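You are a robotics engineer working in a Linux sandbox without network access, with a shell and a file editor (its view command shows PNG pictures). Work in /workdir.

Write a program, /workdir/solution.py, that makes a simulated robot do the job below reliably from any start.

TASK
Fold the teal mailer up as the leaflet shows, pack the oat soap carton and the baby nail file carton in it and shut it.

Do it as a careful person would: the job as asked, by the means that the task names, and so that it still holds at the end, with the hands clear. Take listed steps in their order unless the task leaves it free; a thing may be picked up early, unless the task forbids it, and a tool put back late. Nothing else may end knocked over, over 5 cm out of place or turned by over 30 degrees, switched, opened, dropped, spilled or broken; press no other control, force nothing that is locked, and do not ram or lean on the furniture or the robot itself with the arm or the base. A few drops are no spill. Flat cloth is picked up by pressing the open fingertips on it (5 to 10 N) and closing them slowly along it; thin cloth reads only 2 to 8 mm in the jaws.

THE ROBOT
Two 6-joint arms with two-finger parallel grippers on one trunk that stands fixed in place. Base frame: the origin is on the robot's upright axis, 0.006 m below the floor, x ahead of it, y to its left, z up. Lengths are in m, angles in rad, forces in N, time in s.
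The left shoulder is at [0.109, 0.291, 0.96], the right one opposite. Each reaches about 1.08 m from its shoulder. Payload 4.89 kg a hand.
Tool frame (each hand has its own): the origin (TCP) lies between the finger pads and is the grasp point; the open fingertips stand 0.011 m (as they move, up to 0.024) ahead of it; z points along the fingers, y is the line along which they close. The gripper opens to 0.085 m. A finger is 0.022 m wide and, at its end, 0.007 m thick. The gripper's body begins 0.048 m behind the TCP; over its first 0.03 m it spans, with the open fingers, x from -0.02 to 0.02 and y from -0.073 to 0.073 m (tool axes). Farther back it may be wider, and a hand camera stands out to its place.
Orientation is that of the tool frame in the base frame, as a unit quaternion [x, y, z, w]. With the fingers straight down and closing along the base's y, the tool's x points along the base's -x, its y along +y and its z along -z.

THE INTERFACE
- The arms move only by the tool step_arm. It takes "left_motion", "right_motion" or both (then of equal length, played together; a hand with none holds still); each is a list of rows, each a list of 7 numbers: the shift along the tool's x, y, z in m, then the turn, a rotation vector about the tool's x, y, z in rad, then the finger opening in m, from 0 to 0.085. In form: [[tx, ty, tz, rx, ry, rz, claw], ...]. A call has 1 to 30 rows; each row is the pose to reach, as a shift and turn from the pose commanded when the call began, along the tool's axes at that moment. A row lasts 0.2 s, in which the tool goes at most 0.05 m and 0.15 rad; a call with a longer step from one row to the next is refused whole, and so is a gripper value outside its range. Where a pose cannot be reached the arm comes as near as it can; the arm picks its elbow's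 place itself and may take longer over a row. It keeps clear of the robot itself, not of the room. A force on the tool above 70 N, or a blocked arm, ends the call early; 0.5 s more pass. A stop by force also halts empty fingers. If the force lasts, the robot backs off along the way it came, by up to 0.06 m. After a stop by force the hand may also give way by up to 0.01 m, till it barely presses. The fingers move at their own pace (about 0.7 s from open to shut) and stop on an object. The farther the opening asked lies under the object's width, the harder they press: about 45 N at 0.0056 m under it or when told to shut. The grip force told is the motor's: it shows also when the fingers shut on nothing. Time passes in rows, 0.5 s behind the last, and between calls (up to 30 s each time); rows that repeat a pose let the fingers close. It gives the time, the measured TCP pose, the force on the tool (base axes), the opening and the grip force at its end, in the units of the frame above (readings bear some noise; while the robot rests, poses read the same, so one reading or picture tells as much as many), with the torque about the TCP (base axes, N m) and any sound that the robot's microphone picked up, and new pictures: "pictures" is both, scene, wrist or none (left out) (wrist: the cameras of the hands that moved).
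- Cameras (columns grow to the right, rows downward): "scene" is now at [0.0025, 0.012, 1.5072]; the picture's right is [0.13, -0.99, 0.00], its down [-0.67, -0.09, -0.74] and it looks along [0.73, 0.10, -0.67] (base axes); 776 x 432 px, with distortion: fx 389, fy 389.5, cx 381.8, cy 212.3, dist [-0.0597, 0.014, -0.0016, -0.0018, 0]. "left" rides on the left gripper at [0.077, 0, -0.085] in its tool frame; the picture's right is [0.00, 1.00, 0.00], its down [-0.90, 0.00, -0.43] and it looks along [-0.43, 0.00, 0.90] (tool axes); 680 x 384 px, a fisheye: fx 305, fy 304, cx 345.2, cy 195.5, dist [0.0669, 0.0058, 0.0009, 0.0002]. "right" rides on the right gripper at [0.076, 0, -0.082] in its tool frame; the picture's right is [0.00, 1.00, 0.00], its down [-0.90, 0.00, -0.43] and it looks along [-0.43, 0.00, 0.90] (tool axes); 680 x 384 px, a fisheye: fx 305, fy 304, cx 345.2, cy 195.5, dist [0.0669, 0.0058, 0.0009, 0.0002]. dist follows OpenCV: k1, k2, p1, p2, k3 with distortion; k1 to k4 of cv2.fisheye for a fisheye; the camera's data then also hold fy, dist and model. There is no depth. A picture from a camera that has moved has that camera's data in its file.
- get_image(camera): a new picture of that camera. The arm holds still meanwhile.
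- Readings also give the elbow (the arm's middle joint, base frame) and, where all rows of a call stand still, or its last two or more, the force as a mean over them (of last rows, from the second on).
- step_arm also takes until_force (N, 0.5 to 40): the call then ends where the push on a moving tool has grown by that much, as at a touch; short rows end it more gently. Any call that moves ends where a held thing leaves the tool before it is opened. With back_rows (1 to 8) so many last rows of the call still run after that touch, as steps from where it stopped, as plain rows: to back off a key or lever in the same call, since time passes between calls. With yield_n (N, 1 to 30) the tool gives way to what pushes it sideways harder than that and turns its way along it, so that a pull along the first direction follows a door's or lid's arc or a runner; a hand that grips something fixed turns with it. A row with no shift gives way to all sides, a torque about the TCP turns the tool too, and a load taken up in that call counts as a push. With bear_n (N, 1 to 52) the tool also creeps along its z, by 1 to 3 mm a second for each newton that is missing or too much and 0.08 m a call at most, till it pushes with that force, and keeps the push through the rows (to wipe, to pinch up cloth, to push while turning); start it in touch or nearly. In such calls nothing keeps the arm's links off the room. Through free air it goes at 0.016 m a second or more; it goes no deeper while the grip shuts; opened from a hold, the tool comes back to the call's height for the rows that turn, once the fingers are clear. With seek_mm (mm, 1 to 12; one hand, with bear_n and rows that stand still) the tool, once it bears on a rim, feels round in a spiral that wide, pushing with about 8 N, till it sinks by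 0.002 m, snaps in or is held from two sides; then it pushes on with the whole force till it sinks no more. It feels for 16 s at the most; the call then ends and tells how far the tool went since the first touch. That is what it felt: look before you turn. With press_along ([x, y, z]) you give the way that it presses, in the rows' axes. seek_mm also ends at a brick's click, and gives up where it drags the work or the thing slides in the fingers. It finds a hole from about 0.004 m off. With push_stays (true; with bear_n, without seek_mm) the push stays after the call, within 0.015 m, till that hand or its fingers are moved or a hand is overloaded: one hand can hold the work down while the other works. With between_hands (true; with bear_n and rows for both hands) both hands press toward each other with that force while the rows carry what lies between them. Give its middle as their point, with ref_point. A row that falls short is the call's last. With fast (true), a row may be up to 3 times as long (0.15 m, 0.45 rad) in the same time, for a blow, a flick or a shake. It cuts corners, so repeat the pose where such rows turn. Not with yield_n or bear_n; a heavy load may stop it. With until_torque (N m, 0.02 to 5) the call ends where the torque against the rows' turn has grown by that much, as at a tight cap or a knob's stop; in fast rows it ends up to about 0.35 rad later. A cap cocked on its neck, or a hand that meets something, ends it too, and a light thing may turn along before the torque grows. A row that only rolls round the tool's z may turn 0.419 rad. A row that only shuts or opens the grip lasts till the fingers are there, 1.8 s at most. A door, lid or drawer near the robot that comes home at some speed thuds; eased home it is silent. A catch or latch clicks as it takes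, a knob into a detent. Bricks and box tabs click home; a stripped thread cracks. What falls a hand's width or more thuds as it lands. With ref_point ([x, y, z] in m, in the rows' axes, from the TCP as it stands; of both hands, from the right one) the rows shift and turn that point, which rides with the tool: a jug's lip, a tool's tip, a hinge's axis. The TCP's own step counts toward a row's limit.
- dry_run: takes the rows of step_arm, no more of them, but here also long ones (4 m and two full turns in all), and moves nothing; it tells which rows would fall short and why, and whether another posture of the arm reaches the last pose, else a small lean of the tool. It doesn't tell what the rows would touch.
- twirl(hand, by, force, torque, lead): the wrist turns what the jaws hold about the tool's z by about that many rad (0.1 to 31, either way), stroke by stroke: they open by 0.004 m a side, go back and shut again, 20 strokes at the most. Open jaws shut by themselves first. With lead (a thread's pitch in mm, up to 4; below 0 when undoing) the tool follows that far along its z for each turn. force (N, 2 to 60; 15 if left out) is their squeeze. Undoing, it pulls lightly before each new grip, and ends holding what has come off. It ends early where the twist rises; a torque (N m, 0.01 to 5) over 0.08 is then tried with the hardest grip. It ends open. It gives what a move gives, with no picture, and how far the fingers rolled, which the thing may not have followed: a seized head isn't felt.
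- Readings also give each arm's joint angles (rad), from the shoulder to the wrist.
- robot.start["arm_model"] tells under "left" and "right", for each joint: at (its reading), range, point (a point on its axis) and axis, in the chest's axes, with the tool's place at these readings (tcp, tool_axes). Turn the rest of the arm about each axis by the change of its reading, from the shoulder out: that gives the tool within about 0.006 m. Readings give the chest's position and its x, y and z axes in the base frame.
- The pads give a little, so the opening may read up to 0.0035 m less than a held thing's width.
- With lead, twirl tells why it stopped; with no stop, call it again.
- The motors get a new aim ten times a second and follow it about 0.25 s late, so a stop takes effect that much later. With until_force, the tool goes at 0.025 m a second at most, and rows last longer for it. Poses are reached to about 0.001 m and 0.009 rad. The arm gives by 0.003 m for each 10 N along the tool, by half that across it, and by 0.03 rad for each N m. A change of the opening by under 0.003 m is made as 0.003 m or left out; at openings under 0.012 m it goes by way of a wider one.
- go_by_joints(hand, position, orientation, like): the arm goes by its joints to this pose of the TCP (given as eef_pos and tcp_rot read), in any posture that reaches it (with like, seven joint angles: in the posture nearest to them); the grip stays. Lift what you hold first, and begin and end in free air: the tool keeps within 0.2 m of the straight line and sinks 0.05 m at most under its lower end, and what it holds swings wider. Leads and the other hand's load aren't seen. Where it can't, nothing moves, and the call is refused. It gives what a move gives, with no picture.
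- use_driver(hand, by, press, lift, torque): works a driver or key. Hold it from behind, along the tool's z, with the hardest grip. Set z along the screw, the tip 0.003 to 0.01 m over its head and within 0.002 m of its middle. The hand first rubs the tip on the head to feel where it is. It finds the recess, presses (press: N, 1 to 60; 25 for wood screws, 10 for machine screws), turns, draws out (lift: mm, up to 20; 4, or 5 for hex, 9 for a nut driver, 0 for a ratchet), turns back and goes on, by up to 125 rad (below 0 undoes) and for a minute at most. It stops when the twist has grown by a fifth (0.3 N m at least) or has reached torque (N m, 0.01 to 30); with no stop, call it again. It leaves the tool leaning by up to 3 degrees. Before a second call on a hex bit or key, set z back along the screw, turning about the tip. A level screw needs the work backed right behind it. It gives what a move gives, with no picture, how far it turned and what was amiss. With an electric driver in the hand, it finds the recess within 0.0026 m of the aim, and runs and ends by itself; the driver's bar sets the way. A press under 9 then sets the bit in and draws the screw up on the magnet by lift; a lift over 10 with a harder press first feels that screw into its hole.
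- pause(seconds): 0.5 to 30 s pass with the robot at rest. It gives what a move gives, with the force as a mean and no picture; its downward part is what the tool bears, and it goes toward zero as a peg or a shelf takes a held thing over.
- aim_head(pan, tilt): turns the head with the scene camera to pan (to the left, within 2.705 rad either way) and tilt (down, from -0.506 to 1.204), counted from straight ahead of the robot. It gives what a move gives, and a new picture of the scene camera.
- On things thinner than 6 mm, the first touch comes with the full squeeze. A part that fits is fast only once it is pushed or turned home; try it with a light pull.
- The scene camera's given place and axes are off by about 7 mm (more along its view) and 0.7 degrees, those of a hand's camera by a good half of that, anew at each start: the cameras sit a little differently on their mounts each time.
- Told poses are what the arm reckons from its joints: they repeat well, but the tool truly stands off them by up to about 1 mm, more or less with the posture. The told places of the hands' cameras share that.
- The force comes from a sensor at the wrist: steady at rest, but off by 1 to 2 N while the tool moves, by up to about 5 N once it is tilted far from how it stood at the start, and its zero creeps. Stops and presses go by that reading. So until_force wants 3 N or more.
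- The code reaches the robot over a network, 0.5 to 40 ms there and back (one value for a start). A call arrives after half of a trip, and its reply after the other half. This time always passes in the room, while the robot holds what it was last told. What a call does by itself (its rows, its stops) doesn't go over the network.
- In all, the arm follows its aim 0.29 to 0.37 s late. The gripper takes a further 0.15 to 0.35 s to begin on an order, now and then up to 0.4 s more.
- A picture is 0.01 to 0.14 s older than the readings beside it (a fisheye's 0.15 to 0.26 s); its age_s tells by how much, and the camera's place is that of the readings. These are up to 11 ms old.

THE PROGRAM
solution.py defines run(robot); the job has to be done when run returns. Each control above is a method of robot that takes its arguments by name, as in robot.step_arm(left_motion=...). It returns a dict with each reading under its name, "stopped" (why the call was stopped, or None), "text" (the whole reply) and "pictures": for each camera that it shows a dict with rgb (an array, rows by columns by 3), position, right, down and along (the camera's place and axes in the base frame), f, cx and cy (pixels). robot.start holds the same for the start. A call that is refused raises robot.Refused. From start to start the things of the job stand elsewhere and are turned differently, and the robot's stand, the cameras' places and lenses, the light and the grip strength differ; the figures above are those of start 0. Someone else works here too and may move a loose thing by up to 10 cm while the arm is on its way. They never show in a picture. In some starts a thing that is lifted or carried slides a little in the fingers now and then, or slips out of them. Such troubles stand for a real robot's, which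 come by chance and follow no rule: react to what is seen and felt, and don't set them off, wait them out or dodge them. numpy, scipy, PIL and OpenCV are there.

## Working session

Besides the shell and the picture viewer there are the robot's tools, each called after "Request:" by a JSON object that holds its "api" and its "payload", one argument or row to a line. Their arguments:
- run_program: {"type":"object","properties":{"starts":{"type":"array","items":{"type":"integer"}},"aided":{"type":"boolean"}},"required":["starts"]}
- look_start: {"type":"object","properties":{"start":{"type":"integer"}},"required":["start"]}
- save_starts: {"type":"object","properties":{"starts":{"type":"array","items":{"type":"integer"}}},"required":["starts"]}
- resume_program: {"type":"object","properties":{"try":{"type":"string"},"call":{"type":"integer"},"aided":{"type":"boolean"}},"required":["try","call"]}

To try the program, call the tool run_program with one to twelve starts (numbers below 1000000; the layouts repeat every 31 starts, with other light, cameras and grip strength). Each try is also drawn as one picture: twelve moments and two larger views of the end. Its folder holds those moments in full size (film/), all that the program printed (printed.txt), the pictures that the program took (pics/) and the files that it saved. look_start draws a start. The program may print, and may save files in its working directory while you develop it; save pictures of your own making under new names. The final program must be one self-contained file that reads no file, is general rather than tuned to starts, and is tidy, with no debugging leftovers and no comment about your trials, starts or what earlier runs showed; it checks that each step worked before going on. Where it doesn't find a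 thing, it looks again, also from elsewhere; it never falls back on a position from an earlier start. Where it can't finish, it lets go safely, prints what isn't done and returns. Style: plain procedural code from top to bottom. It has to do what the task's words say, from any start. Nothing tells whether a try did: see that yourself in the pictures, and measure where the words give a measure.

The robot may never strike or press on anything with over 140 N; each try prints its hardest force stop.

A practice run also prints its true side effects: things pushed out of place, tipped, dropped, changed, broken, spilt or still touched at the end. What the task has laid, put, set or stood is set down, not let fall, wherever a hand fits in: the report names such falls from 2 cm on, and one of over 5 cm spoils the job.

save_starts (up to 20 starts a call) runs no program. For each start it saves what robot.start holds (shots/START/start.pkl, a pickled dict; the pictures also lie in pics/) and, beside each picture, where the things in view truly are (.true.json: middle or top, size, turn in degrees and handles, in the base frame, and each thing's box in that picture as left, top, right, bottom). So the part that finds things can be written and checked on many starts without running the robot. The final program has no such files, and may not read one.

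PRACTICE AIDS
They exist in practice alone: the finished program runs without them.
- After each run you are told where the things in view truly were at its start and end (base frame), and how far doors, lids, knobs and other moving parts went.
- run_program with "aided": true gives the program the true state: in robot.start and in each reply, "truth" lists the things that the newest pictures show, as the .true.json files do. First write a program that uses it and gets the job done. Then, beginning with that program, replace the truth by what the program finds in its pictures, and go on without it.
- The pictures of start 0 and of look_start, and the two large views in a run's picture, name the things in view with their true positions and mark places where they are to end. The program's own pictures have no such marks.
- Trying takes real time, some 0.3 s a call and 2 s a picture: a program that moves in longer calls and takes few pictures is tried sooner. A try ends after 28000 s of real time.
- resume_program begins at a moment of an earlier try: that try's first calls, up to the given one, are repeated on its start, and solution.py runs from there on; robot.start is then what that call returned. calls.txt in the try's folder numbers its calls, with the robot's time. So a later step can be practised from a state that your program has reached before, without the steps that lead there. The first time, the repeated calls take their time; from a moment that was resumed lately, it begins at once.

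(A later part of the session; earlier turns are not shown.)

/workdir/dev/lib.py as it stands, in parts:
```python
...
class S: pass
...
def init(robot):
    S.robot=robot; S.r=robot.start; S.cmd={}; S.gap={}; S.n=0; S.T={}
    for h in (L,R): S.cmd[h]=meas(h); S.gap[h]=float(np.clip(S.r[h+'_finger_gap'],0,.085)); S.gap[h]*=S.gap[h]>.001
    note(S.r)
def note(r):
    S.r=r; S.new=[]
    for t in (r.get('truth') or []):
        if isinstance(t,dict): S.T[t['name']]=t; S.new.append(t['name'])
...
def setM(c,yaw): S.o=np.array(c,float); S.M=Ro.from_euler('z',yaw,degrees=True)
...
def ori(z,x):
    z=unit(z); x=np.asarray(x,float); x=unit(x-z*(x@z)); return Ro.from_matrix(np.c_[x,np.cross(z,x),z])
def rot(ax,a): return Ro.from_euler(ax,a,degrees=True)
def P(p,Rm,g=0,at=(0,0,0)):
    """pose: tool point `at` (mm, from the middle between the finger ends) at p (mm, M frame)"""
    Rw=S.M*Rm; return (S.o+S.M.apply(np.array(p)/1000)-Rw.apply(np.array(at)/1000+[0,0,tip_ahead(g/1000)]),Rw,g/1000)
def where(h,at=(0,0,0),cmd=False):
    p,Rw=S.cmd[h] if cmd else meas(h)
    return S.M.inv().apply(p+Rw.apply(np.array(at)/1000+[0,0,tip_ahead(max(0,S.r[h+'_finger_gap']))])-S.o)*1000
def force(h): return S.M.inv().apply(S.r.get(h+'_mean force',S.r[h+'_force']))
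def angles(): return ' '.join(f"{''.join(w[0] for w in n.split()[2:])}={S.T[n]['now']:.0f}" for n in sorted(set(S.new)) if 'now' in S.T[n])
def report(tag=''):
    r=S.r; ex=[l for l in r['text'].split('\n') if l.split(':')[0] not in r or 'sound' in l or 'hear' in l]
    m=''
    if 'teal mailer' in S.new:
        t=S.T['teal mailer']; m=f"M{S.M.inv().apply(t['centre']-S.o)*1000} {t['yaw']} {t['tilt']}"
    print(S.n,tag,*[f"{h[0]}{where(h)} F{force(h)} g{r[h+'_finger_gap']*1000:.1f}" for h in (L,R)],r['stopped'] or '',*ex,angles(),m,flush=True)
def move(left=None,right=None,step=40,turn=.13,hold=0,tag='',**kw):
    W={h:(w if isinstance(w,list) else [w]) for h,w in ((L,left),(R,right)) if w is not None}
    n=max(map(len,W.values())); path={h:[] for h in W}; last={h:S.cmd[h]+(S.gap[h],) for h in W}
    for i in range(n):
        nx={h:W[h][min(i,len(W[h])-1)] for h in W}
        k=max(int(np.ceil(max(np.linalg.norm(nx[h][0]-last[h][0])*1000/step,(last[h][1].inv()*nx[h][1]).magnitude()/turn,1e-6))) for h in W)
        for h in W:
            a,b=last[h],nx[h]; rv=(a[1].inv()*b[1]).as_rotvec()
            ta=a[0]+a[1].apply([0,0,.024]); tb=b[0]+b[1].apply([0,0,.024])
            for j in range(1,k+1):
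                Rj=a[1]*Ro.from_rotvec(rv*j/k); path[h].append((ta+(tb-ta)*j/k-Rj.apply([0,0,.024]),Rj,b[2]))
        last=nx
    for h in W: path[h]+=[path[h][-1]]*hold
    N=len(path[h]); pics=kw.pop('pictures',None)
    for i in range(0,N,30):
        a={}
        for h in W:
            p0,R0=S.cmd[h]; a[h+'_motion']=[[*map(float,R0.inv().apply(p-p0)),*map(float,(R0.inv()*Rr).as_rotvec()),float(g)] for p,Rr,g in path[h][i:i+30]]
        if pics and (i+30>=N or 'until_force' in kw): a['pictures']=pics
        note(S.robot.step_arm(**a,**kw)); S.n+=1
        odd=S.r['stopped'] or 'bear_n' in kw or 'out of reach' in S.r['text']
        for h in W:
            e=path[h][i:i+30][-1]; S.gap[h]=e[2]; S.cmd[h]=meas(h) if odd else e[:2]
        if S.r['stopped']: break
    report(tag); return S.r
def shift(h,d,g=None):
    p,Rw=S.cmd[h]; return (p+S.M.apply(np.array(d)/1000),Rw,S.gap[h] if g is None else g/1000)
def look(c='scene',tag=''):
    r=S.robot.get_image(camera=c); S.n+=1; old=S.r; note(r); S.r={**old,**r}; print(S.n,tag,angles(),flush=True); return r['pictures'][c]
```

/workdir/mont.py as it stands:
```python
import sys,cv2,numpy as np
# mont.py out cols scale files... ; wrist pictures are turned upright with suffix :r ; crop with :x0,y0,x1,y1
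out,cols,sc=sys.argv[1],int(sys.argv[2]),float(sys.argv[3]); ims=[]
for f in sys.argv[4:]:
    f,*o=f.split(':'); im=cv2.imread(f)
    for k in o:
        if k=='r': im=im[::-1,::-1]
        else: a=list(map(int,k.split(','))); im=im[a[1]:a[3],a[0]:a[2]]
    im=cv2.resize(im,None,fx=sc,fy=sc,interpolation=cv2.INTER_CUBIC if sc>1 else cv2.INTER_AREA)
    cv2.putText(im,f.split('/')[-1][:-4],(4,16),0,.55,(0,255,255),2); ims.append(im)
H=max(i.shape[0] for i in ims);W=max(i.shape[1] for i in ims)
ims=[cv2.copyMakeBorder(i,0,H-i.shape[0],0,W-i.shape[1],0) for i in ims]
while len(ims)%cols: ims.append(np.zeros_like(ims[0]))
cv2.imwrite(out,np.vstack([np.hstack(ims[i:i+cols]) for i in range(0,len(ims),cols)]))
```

Request:
{"api": "run_program", "payload": {
  "starts": [17],
  "aided": true
}}

```text
start 17: the program ran to its end; ended at 24 s after 16 calls; force stops 0; side effects: gift box is still touched; picture: runs/004_start17/film.png
truly, at the start (base frame, m): teal mailer middle [0.696, 0.079, 0.747], turned -92.0 degrees; oat soap carton middle [0.836, -0.267, 0.759], turned 30.0 degrees; teal mailer inside top [0.7, 0.079, 0.748], turned -92.0 degrees; baby nail file carton middle [0.916, -0.221, 0.758], turned 30.0 degrees; teal mailer left inner wall middle [0.702, 0.273, 0.747], turned to -0.0 degrees (shut 90.0, open 0.0); teal mailer left wall top middle [0.701, 0.238, 0.747], turned to -0.0 degrees (shut 90.0, open 0.0); teal mailer left outer wall middle [0.7, 0.204, 0.747], turned to 0.0 degrees (shut 90.0, open 0.0); teal mailer left front ear middle [0.613, 0.196, 0.747], turned to -0.0 degrees (shut 90.0, open 0.0); teal mailer left back ear middle [0.786, 0.191, 0.747], turned to 0.0 degrees (shut 90.0, open 0.0); teal mailer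 front wall middle [0.608, 0.081, 0.747], turned to -0.0 degrees (shut 90.0, open 0.0); teal mailer right inner wall middle [0.69, -0.115, 0.747], turned to -0.0 degrees (shut 90.0, open 0.0); teal mailer right front ear middle [0.606, -0.034, 0.747], turned to -0.0 degrees (shut 90.0, open 0.0); teal mailer left lid wing middle [0.874, 0.178, 0.747], turned to 0.0 degrees (shut 90.0, open 0.0); teal mailer back wall middle [0.784, 0.076, 0.747], turned to -0.0 degrees (shut 90.0, open 0.0); teal mailer right wall top middle [0.691, -0.081, 0.747], turned to -0.0 degrees (shut 90.0, open 0.0); teal mailer right outer wall middle [0.692, -0.046, 0.747], turned to 0.0 degrees (shut 90.0, open 0.0)
truly, at the end (base frame, m): teal mailer middle [0.696, 0.079, 0.747], turned -92.0 degrees; oat soap carton middle [0.836, -0.267, 0.759], turned 30.0 degrees; teal mailer inside top [0.7, 0.079, 0.748], turned -92.0 degrees; baby nail file carton middle [0.916, -0.221, 0.758], turned 30.0 degrees; teal mailer left outer wall middle [0.7, 0.204, 0.747], turned to 0.0 degrees (shut 90.0, open 0.0); teal mailer left back ear middle [0.786, 0.191, 0.747], turned to 0.0 degrees (shut 90.0, open 0.0); teal mailer front wall middle [0.608, 0.081, 0.747], turned to -0.0 degrees (shut 90.0, open 0.0); teal mailer right front ear middle [0.606, -0.034, 0.747], turned to -0.0 degrees (shut 90.0, open 0.0); teal mailer back wall middle [0.784, 0.076, 0.747], turned to 0.0 degrees (shut 90.0, open 0.0); teal mailer left wall top middle [0.701, 0.238, 0.747], turned to -0.0 degrees (shut 90.0, open 0.0); teal mailer left inner wall middle [0.702, 0.273, 0.747], turned to -0.0 degrees (shut 90.0, open 0.0); teal mailer left front ear middle [0.613, 0.196, 0.747], turned to 0.0 degrees (shut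 90.0, open 0.0); teal mailer left lid wing middle [0.874, 0.178, 0.747], turned to 0.0 degrees (shut 90.0, open 0.0); teal mailer right outer wall middle [0.692, -0.046, 0.747], turned to -0.0 degrees (shut 90.0, open 0.0); teal mailer lid middle [0.87, 0.073, 0.747], turned to -0.0 degrees (shut 90.0, open 0.0); teal mailer right wall top middle [0.691, -0.081, 0.747], turned to 0.0 degrees (shut 90.0, open 0.0)
truly, parts that move: teal mailer left inner wall turns from 90 (shut) to 0 (open) degrees: -0 at the start, -0 to -0 on the way, -0 at the end; teal mailer left wall top turns from 90 (shut) to 0 (open) degrees: -0 at the start, -0 to -0 on the way, -0 at the end; teal mailer left outer wall turns from 90 (shut) to 0 (open) degrees: 0 at the start, 0 to 0 on the way, 0 at the end; teal mailer left front ear turns from 90 (shut) to 0 (open) degrees: -0 at the start, -0 to -0 on the way, 0 at the end; teal mailer left back ear turns from 90 (shut) to 0 (open) degrees: 0 at the start, 0 to 0 on the way, 0 at the end; teal mailer front wall turns from 90 (shut) to 0 (open) degrees: -0 at the start, -0 to -0 on the way, -0 at the end; teal mailer right inner wall turns from 90 (shut) to 0 (open) degrees: -0 at the start, -0 to -0 on the way, -0 at the end; teal mailer right front ear turns from 90 (shut) to 0 (open) degrees: -0 at the start, -0 to -0 on the way, -0 at the end
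w=-0 fw=-0 lbe=0 lfe=-0 liw=-0 llw=0 low=0 lwt=-0 l=-0 rfe=-0 row=0 rwt=-0 M[0. 0. 2.] -92.0 0
[  45.1 -140.2    4.3]
8  l[-60.6  35.    9.6] F[-0.9  0.1 -0.9] g0.0 r[  45.1 -140.3    5. ] F[0.9 2.7 0. ] g0.0  bw=-0 fw=-0 lbe=0 lfe=-0 liw=-0 llw=0 low=0 lwt=-0 l=-0 rfe=-0 row=0 rwt=-0 M[0. 0. 2.] -92.0 0
[  45.1 -140.2    4.8]
9  l[-60.6  35.    9.6] F[-0.9  0.1 -0.9] g0.0 r[  45.1 -140.3    5. ] F[ 0.8  2.7 -0. ] g0.0  bw=-0 fw=-0 lbe=0 lfe=-0 liw=-0 llw=0 low=0 lwt=-0 l=-0 rfe=-0 row=0 rwt=-0 M[0. 0. 2.] -92.0 0
[  45.1 -140.2    5.3]
10  l[-60.5  35.    6.1] F[-0.6  0.3  0. ] g0.0 r[  45.1 -140.3    5. ] F[0.6 2.8 0.1] g0.0 stopped in row 5 (left hand): the force on the tool changed by as much as was asked; the commanded pose now lies on the row's line, as far along as the tool got bw=-0 fw=-0 lbe=0 lfe=-0 liw=-0 llw=0 low=0 lwt=-0 l=0 rfe=-0 row=-0 rwt=-0 M[0. 0. 2.] -92.0 0
11  l[-60.6  35.    5.9] F[-0.4 -0.2  1.6] g0.0 r[  45.1 -140.3    5. ] F[ 0.8  2.7 -0. ] g0.0  bw=-0 fw=-0 lbe=0 lfe=-0 liw=0 llw=0 low=0 lwt=0 l=0 rfe=-0 row=-0 rwt=0 M[0. 0. 2.] -92.0 0
[-60.5  35.    5.1]
12  l[-60.5  35.    5.7] F[-0.3 -0.8  3.7] g0.0 r[  45.1 -140.4    5.1] F[0.8 2.7 0. ] g0.0  bw=0 fw=-0 lbe=0 lfe=-0 liw=0 llw=0 low=0 lwt=0 l=0 rfe=-0 row=-0 rwt=0 M[0. 0. 2.] -92.0 0
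[-60.5  35.    4.1]
13  l[-60.5  35.    5.4] F[-0.2 -1.4  6. ] g0.0 r[  45.1 -140.4    5.1] F[ 0.8  2.7 -0. ] g0.0  bw=0 fw=-0 lbe=0 lfe=-0 liw=0 llw=0 low=0 lwt=0 l=0 rfe=-0 row=-0 rwt=0 M[0. 0. 2.] -92.0 0
[-60.5  35.    3.1]
14  l[-60.5  35.    5.1] F[-0.1 -2.1  8.2] g0.0 r[  45.1 -140.5    5.1] F[ 0.8  2.7 -0. ] g0.0  bw=0 fw=-0 lbe=0 lfe=0 liw=0 llw=0 low=0 lwt=0 l=-0 rfe=-0 row=-0 rwt=0 M[0. 0. 2.] -92.0 0
[-60.5  35.    2.1]
15  l[-60.5  35.    5.1] F[-0.1 -2.2  8.8] g0.0 r[  45.1 -140.5    5.1] F[ 0.8  2.7 -0. ] g0.0  bw=0 fw=-0 lbe=0 lfe=0 liw=-0 llw=0 low=0 lwt=-0 l=-0 rfe=-0 row=-0 rwt=0 M[0. 0. 2.] -92.0 0
[-60.5  35.    1.1]
16  bw=0 fw=-0 lbe=0 lfe=0 liw=-0 llw=0 low=0 lwt=-0 l=-0 rfe=-0 row=-0 rwt=0
dict_keys(['stopped', 'text', 'time_s', 'left_eef_pos', 'left_tcp_rot', 'left_force', 'left_mean force', 'left_torque', 'left_finger_gap', 'left_finger_force', 'left_joint angles', 'left_elbow', 'right_eef_pos', 'right_tcp_rot', 'right_force', 'right_mean force', 'right_torque', 'right_finger_gap', 'right_finger_force', 'right_joint angles', 'right_elbow', "left joints allow a turn about the tool's z of", 'chest position', 'chest axes', 'head pan, tilt', 'truth', 'pictures', 'taken'])
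```

```bash
cd /workdir && grep -v -e joint -e elbow -e chest runs/004_start17/printed.txt | sed 's/bw=.*//' | head -30 | cut -c1-250; P=runs/004_start17/pics; ls $P | grep png | tr '\n' ' '; python3 mont.py a.png 2 1 $P/00[1-9]_left.png $P/00[1-9]_right.png $P/00[1-9]_scene.png
```

```text
<class 'list'> 16 [{'name': 'teal mailer', 'centre': [0.696, 0.079, 0.747], 'size': [0.186, 0.113, 0.003], 'yaw': -92.0, 'tilt': 0, 'foot_top_z': [0.745, 0.748]}, {'name': 'oat soap carton', 'centre': [0.836, -0.267, 0.759], 'size': [0.053, 0.08, 0.0
1  l[-60.5  35.1  29.3] F[-0.5  0.7 -0.9] g0.0 r[  44.9 -140.8   29.4] F[-0.3  2.4 -0.1] g0.0  
2  l[-60.6  35.    9.6] F[-0.9  0.1 -1. ] g0.0 r[  45.1 -140.4    9.8] F[0.4 2.1 0.6] g0.0  
3  l[-60.6  35.    9.6] F[-1.1 -0.1 -0.9] g0.0 r[  45.1 -140.2    2.8] F[0.6 2.3 0.9] g0.0 stopped in row 6 (right hand): the force on the tool changed by as much as was asked; the commanded pose now lies on the row's line, as far along as the tool g
time_s: 6.4
left_eef_pos: [0.7335, 0.1519, 0.7741]
left_tcp_rot: [0.017, 0.954, -0.3, -0.004]
left_force: [-0.1, 1.1, -0.9]
left_torque: [-0.18, -0.04, 0.03]
left_finger_gap: 0.0
left_finger_force: 36.2
right_eef_pos: [0.5541, 0.0288, 0.7694]
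right_tcp_rot: [0.016, 0.976, 0.215, 0.002]
right_force: [2.3, -0.7, 0.9]
right_torque: [0.1, 0.28, 0.16]
right_finger_gap: 0.0
right_finger_force: 38.0
head pan, tilt: [-0.063, 0.756]
stopped in row 6 (right hand): the force on the tool changed by as much as was asked; the commanded pose now lies on the row's line, as far along as the tool got
4  l[-60.6  35.    9.6] F[-0.8 -0.  -0.9] g0.0 r[  45.1 -140.2    2.8] F[0.7 2.3 0.5] g0.0  
5  l[-60.6  35.    9.6] F[-0.8 -0.  -0.9] g0.0 r[  45.1 -140.2    2.8] F[0.7 2.3 0.4] g0.0  
[  45.1 -140.2    3.3]
6  l[-60.6  35.    9.6] F[-0.8  0.1 -0.9] g0.0 r[  45.  -140.5    4.2] F[0.6 2.5 0.4] g0.0  
[  45.1 -140.2    3.8]
7  l[-60.6  35.    9.6] F[-0.8  0.1 -1. ] g0.0 r[  45.  -140.5    4.2] F[0.6 2.5 0.4] g0.0  
[  45.1 -140.2    4.3]
8  l[-60.6  35.    9.6] F[-0.9  0.1 -0.9] g0.0 r[  45.1 -140.3    5. ] F[0.9 2.7 0. ] g0.0  
[  45.1 -140.2    4.8]
9  l[-60.6  35.    9.6] F[-0.9  0.1 -0.9] g0.0 r[  45.1 -140.3    5. ] F[ 0.8  2.7 -0. ] g0.0  
[  45.1 -140.2    5.3]
000_left.png 000_right.png 000_scene.png 002_left.png 002_right.png 002_scene.png 019_scene.png 
```

View /workdir/a.png

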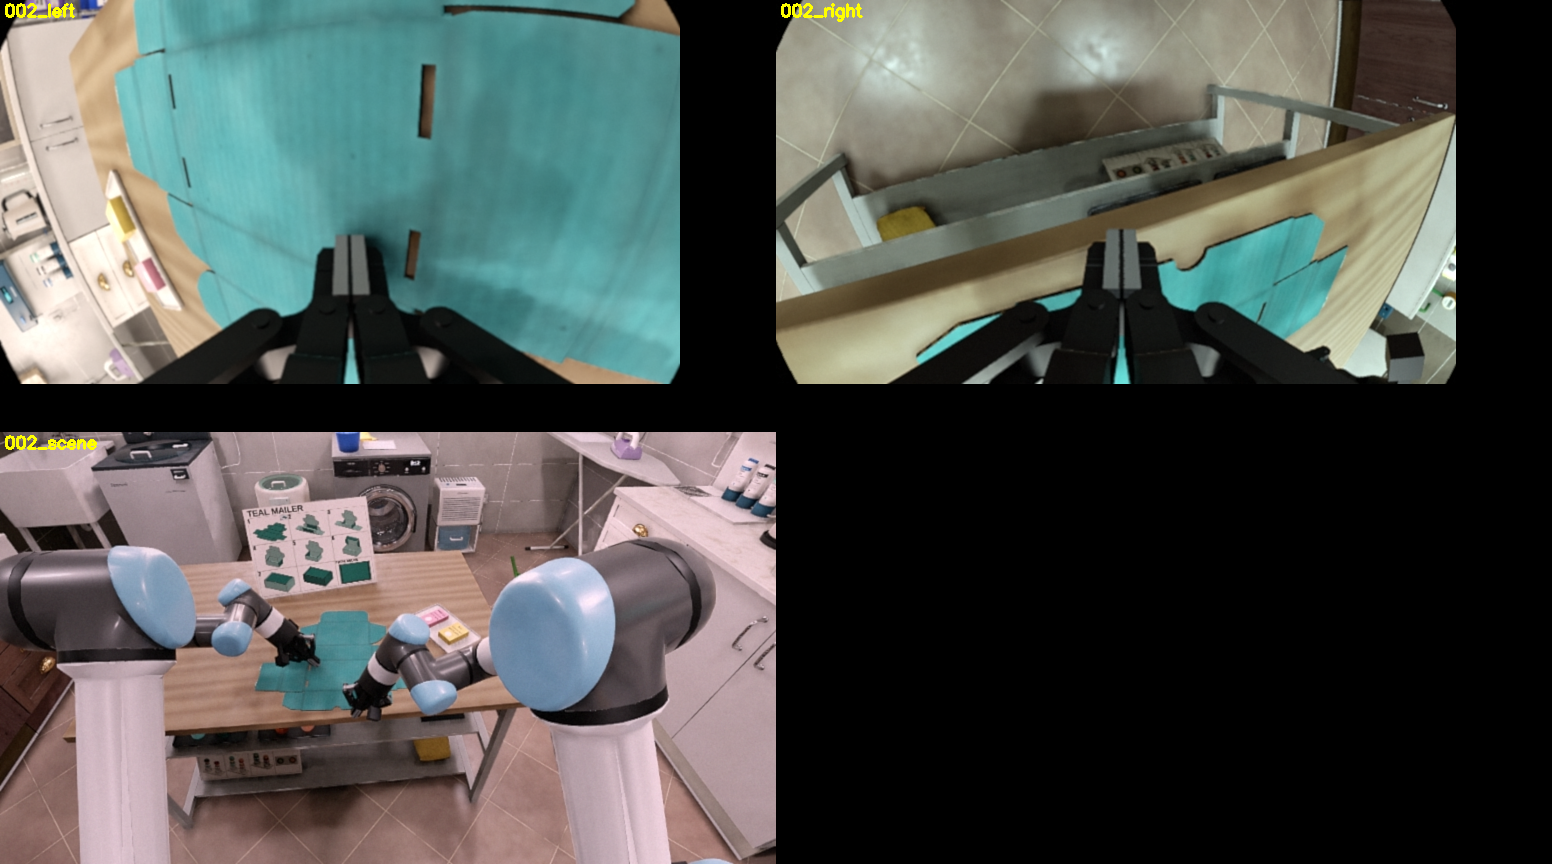

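```bash
cd /workdir && python3 - <<'E'
s=open('dev/lib.py').read()
a=s.index('def report'); b=s.index('def move')
s=s[:a]+'''def log(*a):
    with open('log.txt','a') as f: print(*a,file=f)
def report(tag='',hands=(L,R)):
    r=S.r; ex=[l[:130] for l in r['text'].split('\\n') if (l.split(':')[0] not in r or 'sound' in l or 'hear' in l) and 'as much as was asked' not in l and not l.startswith('pic')]
    m=''
    if 'teal mailer' in S.new:
        t=S.T['teal mailer']; m=f"M{S.M.inv().apply(t['centre']-S.o)*1000} {t['yaw']} {t['tilt']}"
    if m==getattr(S,'lastm',0): m=''
    else: S.lastm=m
    log(S.n,tag,*[f"{h[0]}{where(h)} F{force(h)} g{r[h+'_finger_gap']*1000:.1f}".replace('  ',' ').replace('[ ','[') for h in hands],'STOP' if r['stopped'] else '',*ex,angles(),m)
'''+s[b:]
s=s.replace("if 'now' in S.T[n])","if abs(S.T[n].get('now',0))>=1)").replace("report(tag); return","report(tag,W); return").replace("print(S.n,tag,angles(),flush=True)","log(S.n,tag,angles())")
open('dev/lib.py','w').write(s)
E
cat > solution.py <<'E'
import sys; sys.path.insert(0,'/workdir/dev')
from lib import *
def run(robot):
    init(robot)
    setM([0.696,0.079,0.745],-92)
    D=ori([0,0,-1],[0,-1,0])
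    RL=rot('y',-40)*D; RR=rot('y',15)*D
    at=(-11,0,0)
    move(P([-65,40,30],RL),P([45,-128,30],RR,0,at),hold=1,pictures='scene')
    move(P([-65,40,-10],RL),step=3,until_force=4)
    move(shift(L,[0,0,-9]),hold=2)
    move(None,P([45,-128,-10],RR,0,at),step=3,until_force=4)
    z=where(R,at)[2]
    move(None,P([45,-110,z+.5],RR,0,at),step=1.5,until_force=6)
    y=where(R,at)[1]; log('edge',y,z)
    rad=-56.5-y-1.2
    def arc(a,r=rad): a=np.radians(a); return P([45,-56.5-r*np.cos(a),z+.5+r*np.sin(a)],RR,0,at)
    move(None,arc(0),hold=3)
    for a in (5,10,20,30,45): move(None,[arc(a-3),arc(a)],step=3,hold=2,tag=f'arc{a}')
    move(None,shift(R,[0,-25,0]),step=10,hold=3,pictures='scene',tag='rel')
    robot.pause(seconds=10); S.n+=1; look()
    move(None,P([45,-125,5],RR,0,at))
    move(None,P([45,-100,7],RR,0,at),step=4,hold=2)
    for y in (-85,-70,-58,-45,-35,-25):
        move(None,P([45,y,25 if y<-50 else 32],RR,0,at),step=4,hold=3,tag='push')
        move(None,P([45,-115,20],RR,0,at),step=15,hold=3,tag='rel',pictures='scene')
    for i in range(3): robot.pause(seconds=20); S.n+=1; look()
E
```

```text
(no output)
```

Request:
{"api": "run_program", "payload": {
  "starts": [17],
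  "aided": true
}}

```text
start 17: the program ran to its end; ended at 140 s after 34 calls; force stops 0; side effects: gift box is still touched; picture: runs/005_start17/film.png
truly, at the start (base frame, m): teal mailer middle [0.696, 0.079, 0.747], turned -92.0 degrees; oat soap carton middle [0.836, -0.267, 0.759], turned 30.0 degrees; teal mailer inside top [0.7, 0.079, 0.748], turned -92.0 degrees; baby nail file carton middle [0.916, -0.221, 0.758], turned 30.0 degrees; teal mailer left inner wall middle [0.702, 0.273, 0.747], turned to -0.0 degrees (shut 90.0, open 0.0); teal mailer left wall top middle [0.701, 0.238, 0.747], turned to -0.0 degrees (shut 90.0, open 0.0); teal mailer left outer wall middle [0.7, 0.204, 0.747], turned to 0.0 degrees (shut 90.0, open 0.0); teal mailer left front ear middle [0.613, 0.196, 0.747], turned to -0.0 degrees (shut 90.0, open 0.0); teal mailer left back ear middle [0.786, 0.191, 0.747], turned to 0.0 degrees (shut 90.0, open 0.0); teal mailer front wall middle [0.608, 0.081, 0.747], turned to -0.0 degrees (shut 90.0, open 0.0); teal mailer right inner wall middle [0.69, -0.115, 0.747], turned to -0.0 degrees (shut 90.0, open 0.0); teal mailer right front ear middle [0.606, -0.034, 0.747], turned to -0.0 degrees (shut 90.0, open 0.0); teal mailer left lid wing middle [0.874, 0.178, 0.747], turned to 0.0 degrees (shut 90.0, open 0.0); teal mailer back wall middle [0.784, 0.076, 0.747], turned to -0.0 degrees (shut 90.0, open 0.0); teal mailer right wall top middle [0.691, -0.081, 0.747], turned to -0.0 degrees (shut 90.0, open 0.0); teal mailer right outer wall middle [0.692, -0.046, 0.747], turned to 0.0 degrees (shut 90.0, open 0.0)
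truly, at the end (base frame, m): teal mailer middle [0.707, 0.078, 0.747], turned -87.0 degrees; oat soap carton middle [0.836, -0.267, 0.759], turned 30.0 degrees; teal mailer inside top [0.711, 0.079, 0.748], turned -87.0 degrees; baby nail file carton middle [0.916, -0.221, 0.758], turned 30.0 degrees; teal mailer left outer wall middle [0.702, 0.203, 0.747], turned to 0.0 degrees (shut 90.0, open 0.0); teal mailer left back ear middle [0.789, 0.197, 0.747], turned to 0.0 degrees (shut 90.0, open 0.0); teal mailer front wall middle [0.62, 0.074, 0.747], turned to 0.5 degrees (shut 90.0, open 0.0); teal mailer left wall top middle [0.7, 0.238, 0.747], turned to -0.0 degrees (shut 90.0, open 0.0); teal mailer back wall middle [0.795, 0.082, 0.747], turned to -0.0 degrees (shut 90.0, open 0.0); teal mailer right front ear middle [0.626, -0.041, 0.747], turned to -0.0 degrees (shut 90.0, open 0.0); teal mailer left inner wall middle [0.698, 0.272, 0.747], turned to 0.0 degrees (shut 90.0, open 0.0); teal mailer left front ear middle [0.615, 0.189, 0.747], turned to 0.0 degrees (shut 90.0, open 0.0); teal mailer left lid wing middle [0.877, 0.192, 0.747], turned to 0.0 degrees (shut 90.0, open 0.0); teal mailer lid middle [0.882, 0.087, 0.747], turned to 0.0 degrees (shut 90.0, open 0.0); teal mailer right outer wall middle [0.713, -0.047, 0.747], turned to -0.0 degrees (shut 90.0, open 0.0); teal mailer right wall top middle [0.715, -0.081, 0.747], turned to 0.0 degrees (shut 90.0, open 0.0)
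truly, parts that move: teal mailer left inner wall turns from 90 (shut) to 0 (open) degrees: -0 at the start, -0 to -0 on the way, 0 at the end; teal mailer left wall top turns from 90 (shut) to 0 (open) degrees: -0 at the start, -0 to -0 on the way, -0 at the end; teal mailer left outer wall turns from 90 (shut) to 0 (open) degrees: 0 at the start, 0 to 0 on the way, 0 at the end; teal mailer left front ear turns from 90 (shut) to 0 (open) degrees: -0 at the start, -0 to -0 on the way, 0 at the end; teal mailer left back ear turns from 90 (shut) to 0 (open) degrees: 0 at the start, 0 to 0 on the way, 0 at the end; teal mailer front wall turns from 90 (shut) to 0 (open) degrees: -0 at the start, -0 to 0.7 on the way, 0.5 at the end; teal mailer right inner wall turns from 90 (shut) to 0 (open) degrees: -0 at the start, -0 to -0 on the way, -0 at the end; teal mailer right front ear turns from 90 (shut) to 0 (open) degrees: -0 at the start, -0 to -0 on the way, -0 at the end
```

```bash
cd /workdir && cat $(ls -d runs/*|tail -1)/log.txt
```

```text
1  l[-65.3 40.  29.4] F[-0.5 0.5 -1. ] g0.0 r[45.7 -139.9  29.6] F[0.1 1.3 -0.1] g0.0   M[0. 0. 2.] -92.0 0
2  l[-65.1 40.  6.4] F[-0.1 -0.  1. ] g0.0 STOP  
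3  l[-65.1 40.1  6. ] F[0.2 -5.3 19.1] g0.0   
4  r[45. -139.6  2.3] F[0.4 1.4 1.2] g0.0 STOP  
5  r[45.4 -121.3  2.3] F[1.2 -1.3 -0.1] g0.0   M[-0.2  7.   2. ] -89.0 0
edge -110.29224947947401 2.293690762557809
6  r[44.4 -120.7  2.7] F[1.6 -1.2 -0.2] g0.0   M[-0.3  8.   2. ] -89.0 0
7 arc5 r[44.2 -119.8  6.7] F[0.6 1.1 -0.2] g0.0   
8 arc10 r[44.6 -119.6  11.6] F[0.4 1.8 -0.3] g0.0   
9 arc20 r[44.6 -116.8  20.6] F[0.7 1. -0.3] g0.0   
10 arc30 r[44.7 -113.1  28.7] F[0.1 1.4 0. ] g0.0   
11 arc45 r[45.1 -104.9  40. ] F[0.7 1.3 0.1] g0.0   
12 rel r[44.3 -129.9  39.8] F[0.5 1.9 0.1] g0.0   
14  
15  r[45. -135.6  4.9] F[0.1 1.3 1. ] g0.0   
16  r[44.7 -111.4  7.1] F[0.4 1.5 0.4] g0.0   M[-0.4 12.   2. ] -87.0 0
17 push r[45.1 -96.1 24.5] F[0.3 1.7 0.1] g0.0   M[ 0.6 12.   2. ] -87.0 0
18 rel r[44.9 -126.1  20. ] F[-0.  1.6 0.5] g0.0   
19 push r[44.4 -80.8 24.6] F[0.1 1.3 0.1] g0.0   
20 rel r[44.7 -125.8  19.4] F[-0.6 1.6 -0.2] g0.0   
21 push r[44.2 -69.2 24.9] F[0.4 1.6 0.5] g0.0   
22 rel r[44.9 -126.  19.6] F[0. 1.7 0.7] g0.0   M[ 0.6 11.   2. ] -87.0 0
23 push r[45. -55.7 31.8] F[0.2 1. 0.3] g0.0   
24 rel r[44.9 -125.9  19.8] F[0.3 1.2 0. ] g0.0   
25 push r[44.1 -46.4 31.7] F[-0.2 0.7 0.5] g0.0   
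26 rel r[44.8 -125.8  19.5] F[0.2 1.9 0. ] g0.0   
27 push r[45. -35.9 31.4] F[-0.  1.  0.3] g0.0   
28 rel r[44.6 -126.  19.8] F[0.1 1.4 0.3] g0.0   
30  
32  
34  
```

```bash
cd /workdir && python3 - <<'E'
s=open('solution.py').read()
s=s.replace("RL=rot('y',-40)*D;","RL=rot('y',-45)*ori([0,0,-1],[-1,0,0]);")
s=s.replace("P([-65,40,30],RL)","P([-55,0,30],RL,80)").replace("P([-65,40,-10],RL)","P([-55,0,-10],RL,80)").replace("[0,0,-9]","[0,0,-12]")
open('solution.py','w').write(s)
E
```

```text
(no output)
```

Request:
{"api": "run_program", "payload": {
  "starts": [17],
  "aided": true
}}

```text
start 17: the program ran to its end; ended at 141 s after 34 calls; force stops 0; side effects: gift box is still touched; picture: runs/006_start17/film.png
truly, at the start (base frame, m): teal mailer middle [0.696, 0.079, 0.747], turned -92.0 degrees; oat soap carton middle [0.836, -0.267, 0.759], turned 30.0 degrees; teal mailer inside top [0.7, 0.079, 0.748], turned -92.0 degrees; baby nail file carton middle [0.916, -0.221, 0.758], turned 30.0 degrees; teal mailer left inner wall middle [0.702, 0.273, 0.747], turned to -0.0 degrees (shut 90.0, open 0.0); teal mailer left wall top middle [0.701, 0.238, 0.747], turned to -0.0 degrees (shut 90.0, open 0.0); teal mailer left outer wall middle [0.7, 0.204, 0.747], turned to 0.0 degrees (shut 90.0, open 0.0); teal mailer left front ear middle [0.613, 0.196, 0.747], turned to -0.0 degrees (shut 90.0, open 0.0); teal mailer left back ear middle [0.786, 0.191, 0.747], turned to 0.0 degrees (shut 90.0, open 0.0); teal mailer front wall middle [0.608, 0.081, 0.747], turned to -0.0 degrees (shut 90.0, open 0.0); teal mailer right inner wall middle [0.69, -0.115, 0.747], turned to -0.0 degrees (shut 90.0, open 0.0); teal mailer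 right front ear middle [0.606, -0.034, 0.747], turned to -0.0 degrees (shut 90.0, open 0.0); teal mailer left lid wing middle [0.874, 0.178, 0.747], turned to 0.0 degrees (shut 90.0, open 0.0); teal mailer back wall middle [0.784, 0.076, 0.747], turned to -0.0 degrees (shut 90.0, open 0.0); teal mailer right wall top middle [0.691, -0.081, 0.747], turned to -0.0 degrees (shut 90.0, open 0.0); teal mailer right outer wall middle [0.692, -0.046, 0.747], turned to 0.0 degrees (shut 90.0, open 0.0)
truly, at the end (base frame, m): teal mailer middle [0.706, 0.082, 0.747], turned -87.0 degrees; oat soap carton middle [0.836, -0.267, 0.759], turned 30.0 degrees; teal mailer inside top [0.71, 0.082, 0.748], turned -87.0 degrees; baby nail file carton middle [0.916, -0.221, 0.758], turned 30.0 degrees; teal mailer left outer wall middle [0.7, 0.206, 0.747], turned to 0.0 degrees (shut 90.0, open 0.0); teal mailer front wall middle [0.619, 0.077, 0.747], turned to 0.6 degrees (shut 90.0, open 0.0); teal mailer right front ear middle [0.626, -0.038, 0.747], turned to -0.0 degrees (shut 90.0, open 0.0); teal mailer left wall top middle [0.698, 0.241, 0.747], turned to -0.0 degrees (shut 90.0, open 0.0); teal mailer left front ear middle [0.614, 0.192, 0.747], turned to 0.0 degrees (shut 90.0, open 0.0); teal mailer left back ear middle [0.787, 0.201, 0.747], turned to 0.0 degrees (shut 90.0, open 0.0); teal mailer back wall middle [0.794, 0.086, 0.747], turned to -0.0 degrees (shut 90.0, open 0.0); teal mailer left inner wall middle [0.696, 0.275, 0.747], turned to 0.0 degrees (shut 90.0, open 0.0); teal mailer right outer wall middle [0.713, -0.043, 0.747], turned to -0.0 degrees (shut 90.0, open 0.0); teal mailer left lid wing middle [0.875, 0.196, 0.747], turned to 0.0 degrees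 (shut 90.0, open 0.0); teal mailer right wall top middle [0.715, -0.078, 0.747], turned to 0.0 degrees (shut 90.0, open 0.0); teal mailer lid middle [0.881, 0.091, 0.747], turned to 0.0 degrees (shut 90.0, open 0.0)
truly, parts that move: teal mailer left inner wall turns from 90 (shut) to 0 (open) degrees: -0 at the start, -0 to -0 on the way, 0 at the end; teal mailer left wall top turns from 90 (shut) to 0 (open) degrees: -0 at the start, -0 to -0 on the way, -0 at the end; teal mailer left outer wall turns from 90 (shut) to 0 (open) degrees: 0 at the start, 0 to 0 on the way, 0 at the end; teal mailer left front ear turns from 90 (shut) to 0 (open) degrees: -0 at the start, -0 to -0 on the way, 0 at the end; teal mailer left back ear turns from 90 (shut) to 0 (open) degrees: 0 at the start, 0 to 0 on the way, 0 at the end; teal mailer front wall turns from 90 (shut) to 0 (open) degrees: -0 at the start, -0 to 1.3 on the way, 0.6 at the end; teal mailer right inner wall turns from 90 (shut) to 0 (open) degrees: -0 at the start, -0 to -0 on the way, -0 at the end; teal mailer right front ear turns from 90 (shut) to 0 (open) degrees: -0 at the start, -0 to -0 on the way, -0 at the end
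```

```bash
cd /workdir && cat $(ls -d runs/*|tail -1)/log.txt
```

```text
1  l[-55.8  0.1 29.4] F[-0.6 0.4 -0.8] g80.3 r[45.8 -139.5  29.3] F[0.1 1.4 0.4] g0.0   M[0. 0. 2.] -92.0 0
2  l[-55.7  0.2 11.4] F[-0.7 0.1 0.2] g80.3 STOP  
3  l[-55.9  1.  10.6] F[0.4 -3.8 25.7] g81.5   
4  r[45.5 -139.8  2.5] F[0.3 1.8 1.2] g0.0 STOP  
5  r[44.9 -121.7  2.4] F[1.7 -1.8 1. ] g0.0   M[-2.2  6.9  2. ] -89.0 0
edge -110.65187753705104 2.482167096709453
6  r[45. -121.1  2.5] F[0.6 -1.4 0.8] g0.0   
7 arc5 r[45. -119.9  7.3] F[0.3 1. 0. ] g0.0  fw=1 
8 arc10 r[45. -119.4  11.6] F[1.  1.2 -0.6] g0.0  fw=1 
9 arc20 r[45.2 -116.7  20.7] F[0.6 0.9 0. ] g0.0  fw=1 
10 arc30 r[45.1 -113.3  29. ] F[0.7 1.8 -0. ] g0.0  fw=1 
11 arc45 r[44.8 -104.5  40.2] F[-0.  1.5 0.7] g0.0  fw=1 
12 rel r[45.1 -129.8  39.7] F[0.4 2.1 0.1] g0.0  fw=1 
14  fw=1
15  r[44.7 -135.1  4.7] F[-0.2 1.7 0.7] g0.0  fw=1 
16  r[45. -110.8  6.6] F[0.6 1.2 0.3] g0.0   M[-3.4 10.9  2. ] -87.0 0
17 push r[44.8 -95.8 23.8] F[0.2 0.8 0.1] g0.0   
18 rel r[44.8 -125.5  19.6] F[0.6 1.4 0.4] g0.0   
19 push r[45.3 -81.2 24.4] F[0.1 1.1 0.3] g0.0   
20 rel r[44.9 -125.7  19.5] F[0.2 2.2 -0. ] g0.0   M[-3.3  9.9  2. ] -87.0 0
21 push r[45. -68.6 24.2] F[0.3 0.6 0.4] g0.0   
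22 rel r[44.7 -125.8  19.6] F[0.1 1.3 0.2] g0.0   
23 push r[44.8 -55.7 31.5] F[0.1 1.6 0.4] g0.0   
24 rel r[44.8 -125.5  19.3] F[0.1 1.7 -0.3] g0.0   
25 push r[44.8 -45.7 31.6] F[0.2 1.2 0.3] g0.0   
26 rel r[44.6 -125.2  19.7] F[-0.2 1.6 0.3] g0.0   
27 push r[44.9 -35.2 31.4] F[-0.2 1.3 0.2] g0.0   
28 rel r[45. -125.2  19.5] F[-0.  1.8 0.2] g0.0   
30  
32  
34  
```

```bash
cd /workdir && cat > solution.py <<'E'
import sys; sys.path.insert(0,'/workdir/dev')
from lib import *
def run(robot):
    init(robot)
    setM([0.696,0.079,0.745],-92)
    D=ori([0,0,-1],[0,-1,0]); RR=rot('y',15)*D
    at=(-11,0,0)
    report('start'); look('left')
    z=where(R,at)[2]
    for y in (-122,-120,-118,-116,-114,-112,-110,-108):
        move(None,P([45,y,z+.7],RR,0,at),step=2,hold=2,pictures='wrist' if y in(-122,-108) else None); report(str(S.r['left_torque']),[L])
    look('left')
    for i in range(2):
        note(robot.pause(seconds=5)); report('pause')
    for i in range(6):
        move(None,shift(R,[0,.5,1.5]),hold=2,pictures='wrist' if i==2 else None)
E
```

```text
(no output)
```

Request:
{"api": "resume_program", "payload": {
  "try": "006_start17",
  "call": 4,
  "aided": true
}}

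```text
start 17: the program ran to its end; ended at 41 s after 18 calls; force stops 0; side effects: gift box is still touched; picture: runs/007_start17/film.png
truly, at the start (base frame, m): teal mailer middle [0.696, 0.079, 0.747], turned -92.0 degrees; oat soap carton middle [0.836, -0.267, 0.759], turned 30.0 degrees; teal mailer inside top [0.7, 0.079, 0.748], turned -92.0 degrees; baby nail file carton middle [0.916, -0.221, 0.758], turned 30.0 degrees; teal mailer left inner wall middle [0.702, 0.273, 0.747], turned to -0.0 degrees (shut 90.0, open 0.0); teal mailer left wall top middle [0.701, 0.238, 0.747], turned to -0.0 degrees (shut 90.0, open 0.0); teal mailer left outer wall middle [0.7, 0.204, 0.747], turned to 0.0 degrees (shut 90.0, open 0.0); teal mailer left front ear middle [0.613, 0.196, 0.747], turned to -0.0 degrees (shut 90.0, open 0.0); teal mailer left back ear middle [0.786, 0.191, 0.747], turned to 0.0 degrees (shut 90.0, open 0.0); teal mailer front wall middle [0.608, 0.081, 0.747], turned to -0.0 degrees (shut 90.0, open 0.0); teal mailer right inner wall middle [0.69, -0.115, 0.747], turned to -0.0 degrees (shut 90.0, open 0.0); teal mailer right front ear middle [0.606, -0.034, 0.747], turned to -0.0 degrees (shut 90.0, open 0.0); teal mailer left lid wing middle [0.874, 0.178, 0.747], turned to 0.0 degrees (shut 90.0, open 0.0); teal mailer back wall middle [0.784, 0.076, 0.747], turned to -0.0 degrees (shut 90.0, open 0.0); teal mailer right wall top middle [0.691, -0.081, 0.747], turned to -0.0 degrees (shut 90.0, open 0.0); teal mailer right outer wall middle [0.692, -0.046, 0.747], turned to 0.0 degrees (shut 90.0, open 0.0)
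truly, at the end (base frame, m): teal mailer middle [0.705, 0.08, 0.747], turned -89.0 degrees; oat soap carton middle [0.836, -0.267, 0.759], turned 30.0 degrees; teal mailer inside top [0.709, 0.08, 0.748], turned -89.0 degrees; baby nail file carton middle [0.916, -0.221, 0.758], turned 30.0 degrees; teal mailer left outer wall middle [0.703, 0.205, 0.747], turned to 0.0 degrees (shut 90.0, open 0.0); teal mailer front wall middle [0.618, 0.078, 0.747], turned to 0.0 degrees (shut 90.0, open 0.0); teal mailer right front ear middle [0.621, -0.036, 0.747], turned to 0.0 degrees (shut 90.0, open 0.0); teal mailer left wall top middle [0.702, 0.24, 0.747], turned to -0.0 degrees (shut 90.0, open 0.0); teal mailer left front ear middle [0.617, 0.193, 0.747], turned to 0.0 degrees (shut 90.0, open 0.0); teal mailer left back ear middle [0.79, 0.197, 0.747], turned to 0.0 degrees (shut 90.0, open 0.0); teal mailer back wall middle [0.794, 0.082, 0.747], turned to -0.0 degrees (shut 90.0, open 0.0); teal mailer left inner wall middle [0.702, 0.274, 0.747], turned to -0.0 degrees (shut 90.0, open 0.0); teal mailer right outer wall middle [0.708, -0.045, 0.747], turned to -0.0 degrees (shut 90.0, open 0.0); teal mailer right wall top middle [0.709, -0.08, 0.747], turned to 0.0 degrees (shut 90.0, open 0.0); teal mailer left lid wing middle [0.878, 0.189, 0.747], turned to 0.0 degrees (shut 90.0, open 0.0); teal mailer lid middle [0.88, 0.084, 0.747], turned to 0.0 degrees (shut 90.0, open 0.0)
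truly, parts that move: teal mailer left inner wall turns from 90 (shut) to 0 (open) degrees: -0 at the start, -0 to -0 on the way, -0 at the end; teal mailer left wall top turns from 90 (shut) to 0 (open) degrees: -0 at the start, -0 to -0 on the way, -0 at the end; teal mailer left outer wall turns from 90 (shut) to 0 (open) degrees: 0 at the start, 0 to 0 on the way, 0 at the end; teal mailer left front ear turns from 90 (shut) to 0 (open) degrees: -0 at the start, -0 to -0 on the way, 0 at the end; teal mailer left back ear turns from 90 (shut) to 0 (open) degrees: 0 at the start, 0 to 0 on the way, 0 at the end; teal mailer front wall turns from 90 (shut) to 0 (open) degrees: -0 at the start, -0 to -0 on the way, 0 at the end; teal mailer right inner wall turns from 90 (shut) to 0 (open) degrees: -0 at the start, -0 to -0 on the way, -0 at the end; teal mailer right front ear turns from 90 (shut) to 0 (open) degrees: -0 at the start, -0 to -0 on the way, 0 at the end
```

```bash
cd /workdir && D=$(ls -d runs/*|tail -1); cat $D/log.txt; python3 mont.py a.png 2 1 $(ls $D/pics/*.png | grep -v 000_)
```

```text
0 start l[-55.9  0.9 11.2] F[-1.4 -0.9 3.9] g80.0 r[45.4 -140.   2.4] F[0.3 1.8 1.2] g0.0 STOP  M[0. 0. 2.] -92.0 0
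1  
2  r[45.2 -132.4  2.9] F[-0.1 0.9 0.2] g0.0   
2 [-0.12, 0.04, 0.04] l[-55.8  0.9 11.1] F[-1.9 -1.1 3.7] g79.6   
3  r[45.2 -130.4  3.1] F[-0.1 1.1 0.1] g0.0   
3 [-0.14, 0.04, 0.04] l[-55.8  0.9 11.1] F[-1.9 -1.1 3.8] g79.6   
4  r[45.4 -128.8  3.1] F[-0.1 -0.6 0.3] g0.0   M[-0.  1.  2.] -92.0 0
4 [-0.14, 0.03, 0.1] l[-55.7  1.2 11.2] F[-1.4 0.2 3.6] g79.6   
5  r[44.6 -126.7  2.5] F[0.4 -1.1 1. ] g0.0 STOP  M[-0.1  3.   2. ] -91.0 0
5 [-0.16, -0.01, 0.02] l[-55.6  1.5 11.6] F[-0.6 0.4 3.3] g79.2 STOP  
6  r[44.6 -124.7  2.4] F[0.5 0.5 0.3] g0.0   M[-0.1  4.   2. ] -90.0 0
6 [-0.13, -0.04, 0.03] l[-55.6  1.6 11.5] F[-0.8 0.4 -0.4] g79.2   
7  r[45. -122.9  2.5] F[0.6 0.4 0.6] g0.0   M[-1.2  6.   2. ] -90.0 0
7 [-0.17, -0.02, 0.02] l[-55.6  1.6 11.6] F[-0.8 0.3 -0.4] g79.2   
8  r[44.8 -121.1  2.6] F[0.4 0.2 0.9] g0.0   M[-1.2  7.   2. ] -89.0 0
8 [-0.15, -0.02, 0.02] l[-55.6  1.6 11.6] F[-0.8 0.4 -0.4] g79.2   
9  r[44.8 -119.1  3. ] F[0.2 0.3 0.9] g0.0   M[-1.3  9.   2. ] -89.0 0
9 [-0.11, -0.02, 0.01] l[-55.6  1.6 11.6] F[-0.7 0.3 -0.4] g79.2   
10  
10 pause l[-55.6  1.6 11.6] F[-0.7 0.3 -0.5] g79.2 r[44.8 -119.1  3. ] F[0.3 0.3 0.8] g0.0   
10 pause l[-55.6  1.6 11.6] F[-0.7 0.3 -0.5] g79.2 r[44.8 -119.1  2.9] F[0.3 0.4 0.8] g0.0   
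11  r[44.9 -118.9  4.6] F[-0.4 1.3 0.4] g0.0   
12  r[45. -117.8  5.5] F[-0.3 1.2 0.2] g0.0   
13  r[45.2 -117.2  7.4] F[-0.2 1.2 -0. ] g0.0   
14  r[45. -117.5  8.4] F[-0.1 1.5 0. ] g0.0   
15  r[45.1 -116.2  10.6] F[0.5 1.5 -0.4] g0.0   
16  r[45.2 -116.3  11.5] F[0.2 1.3 -0.1] g0.0   
```

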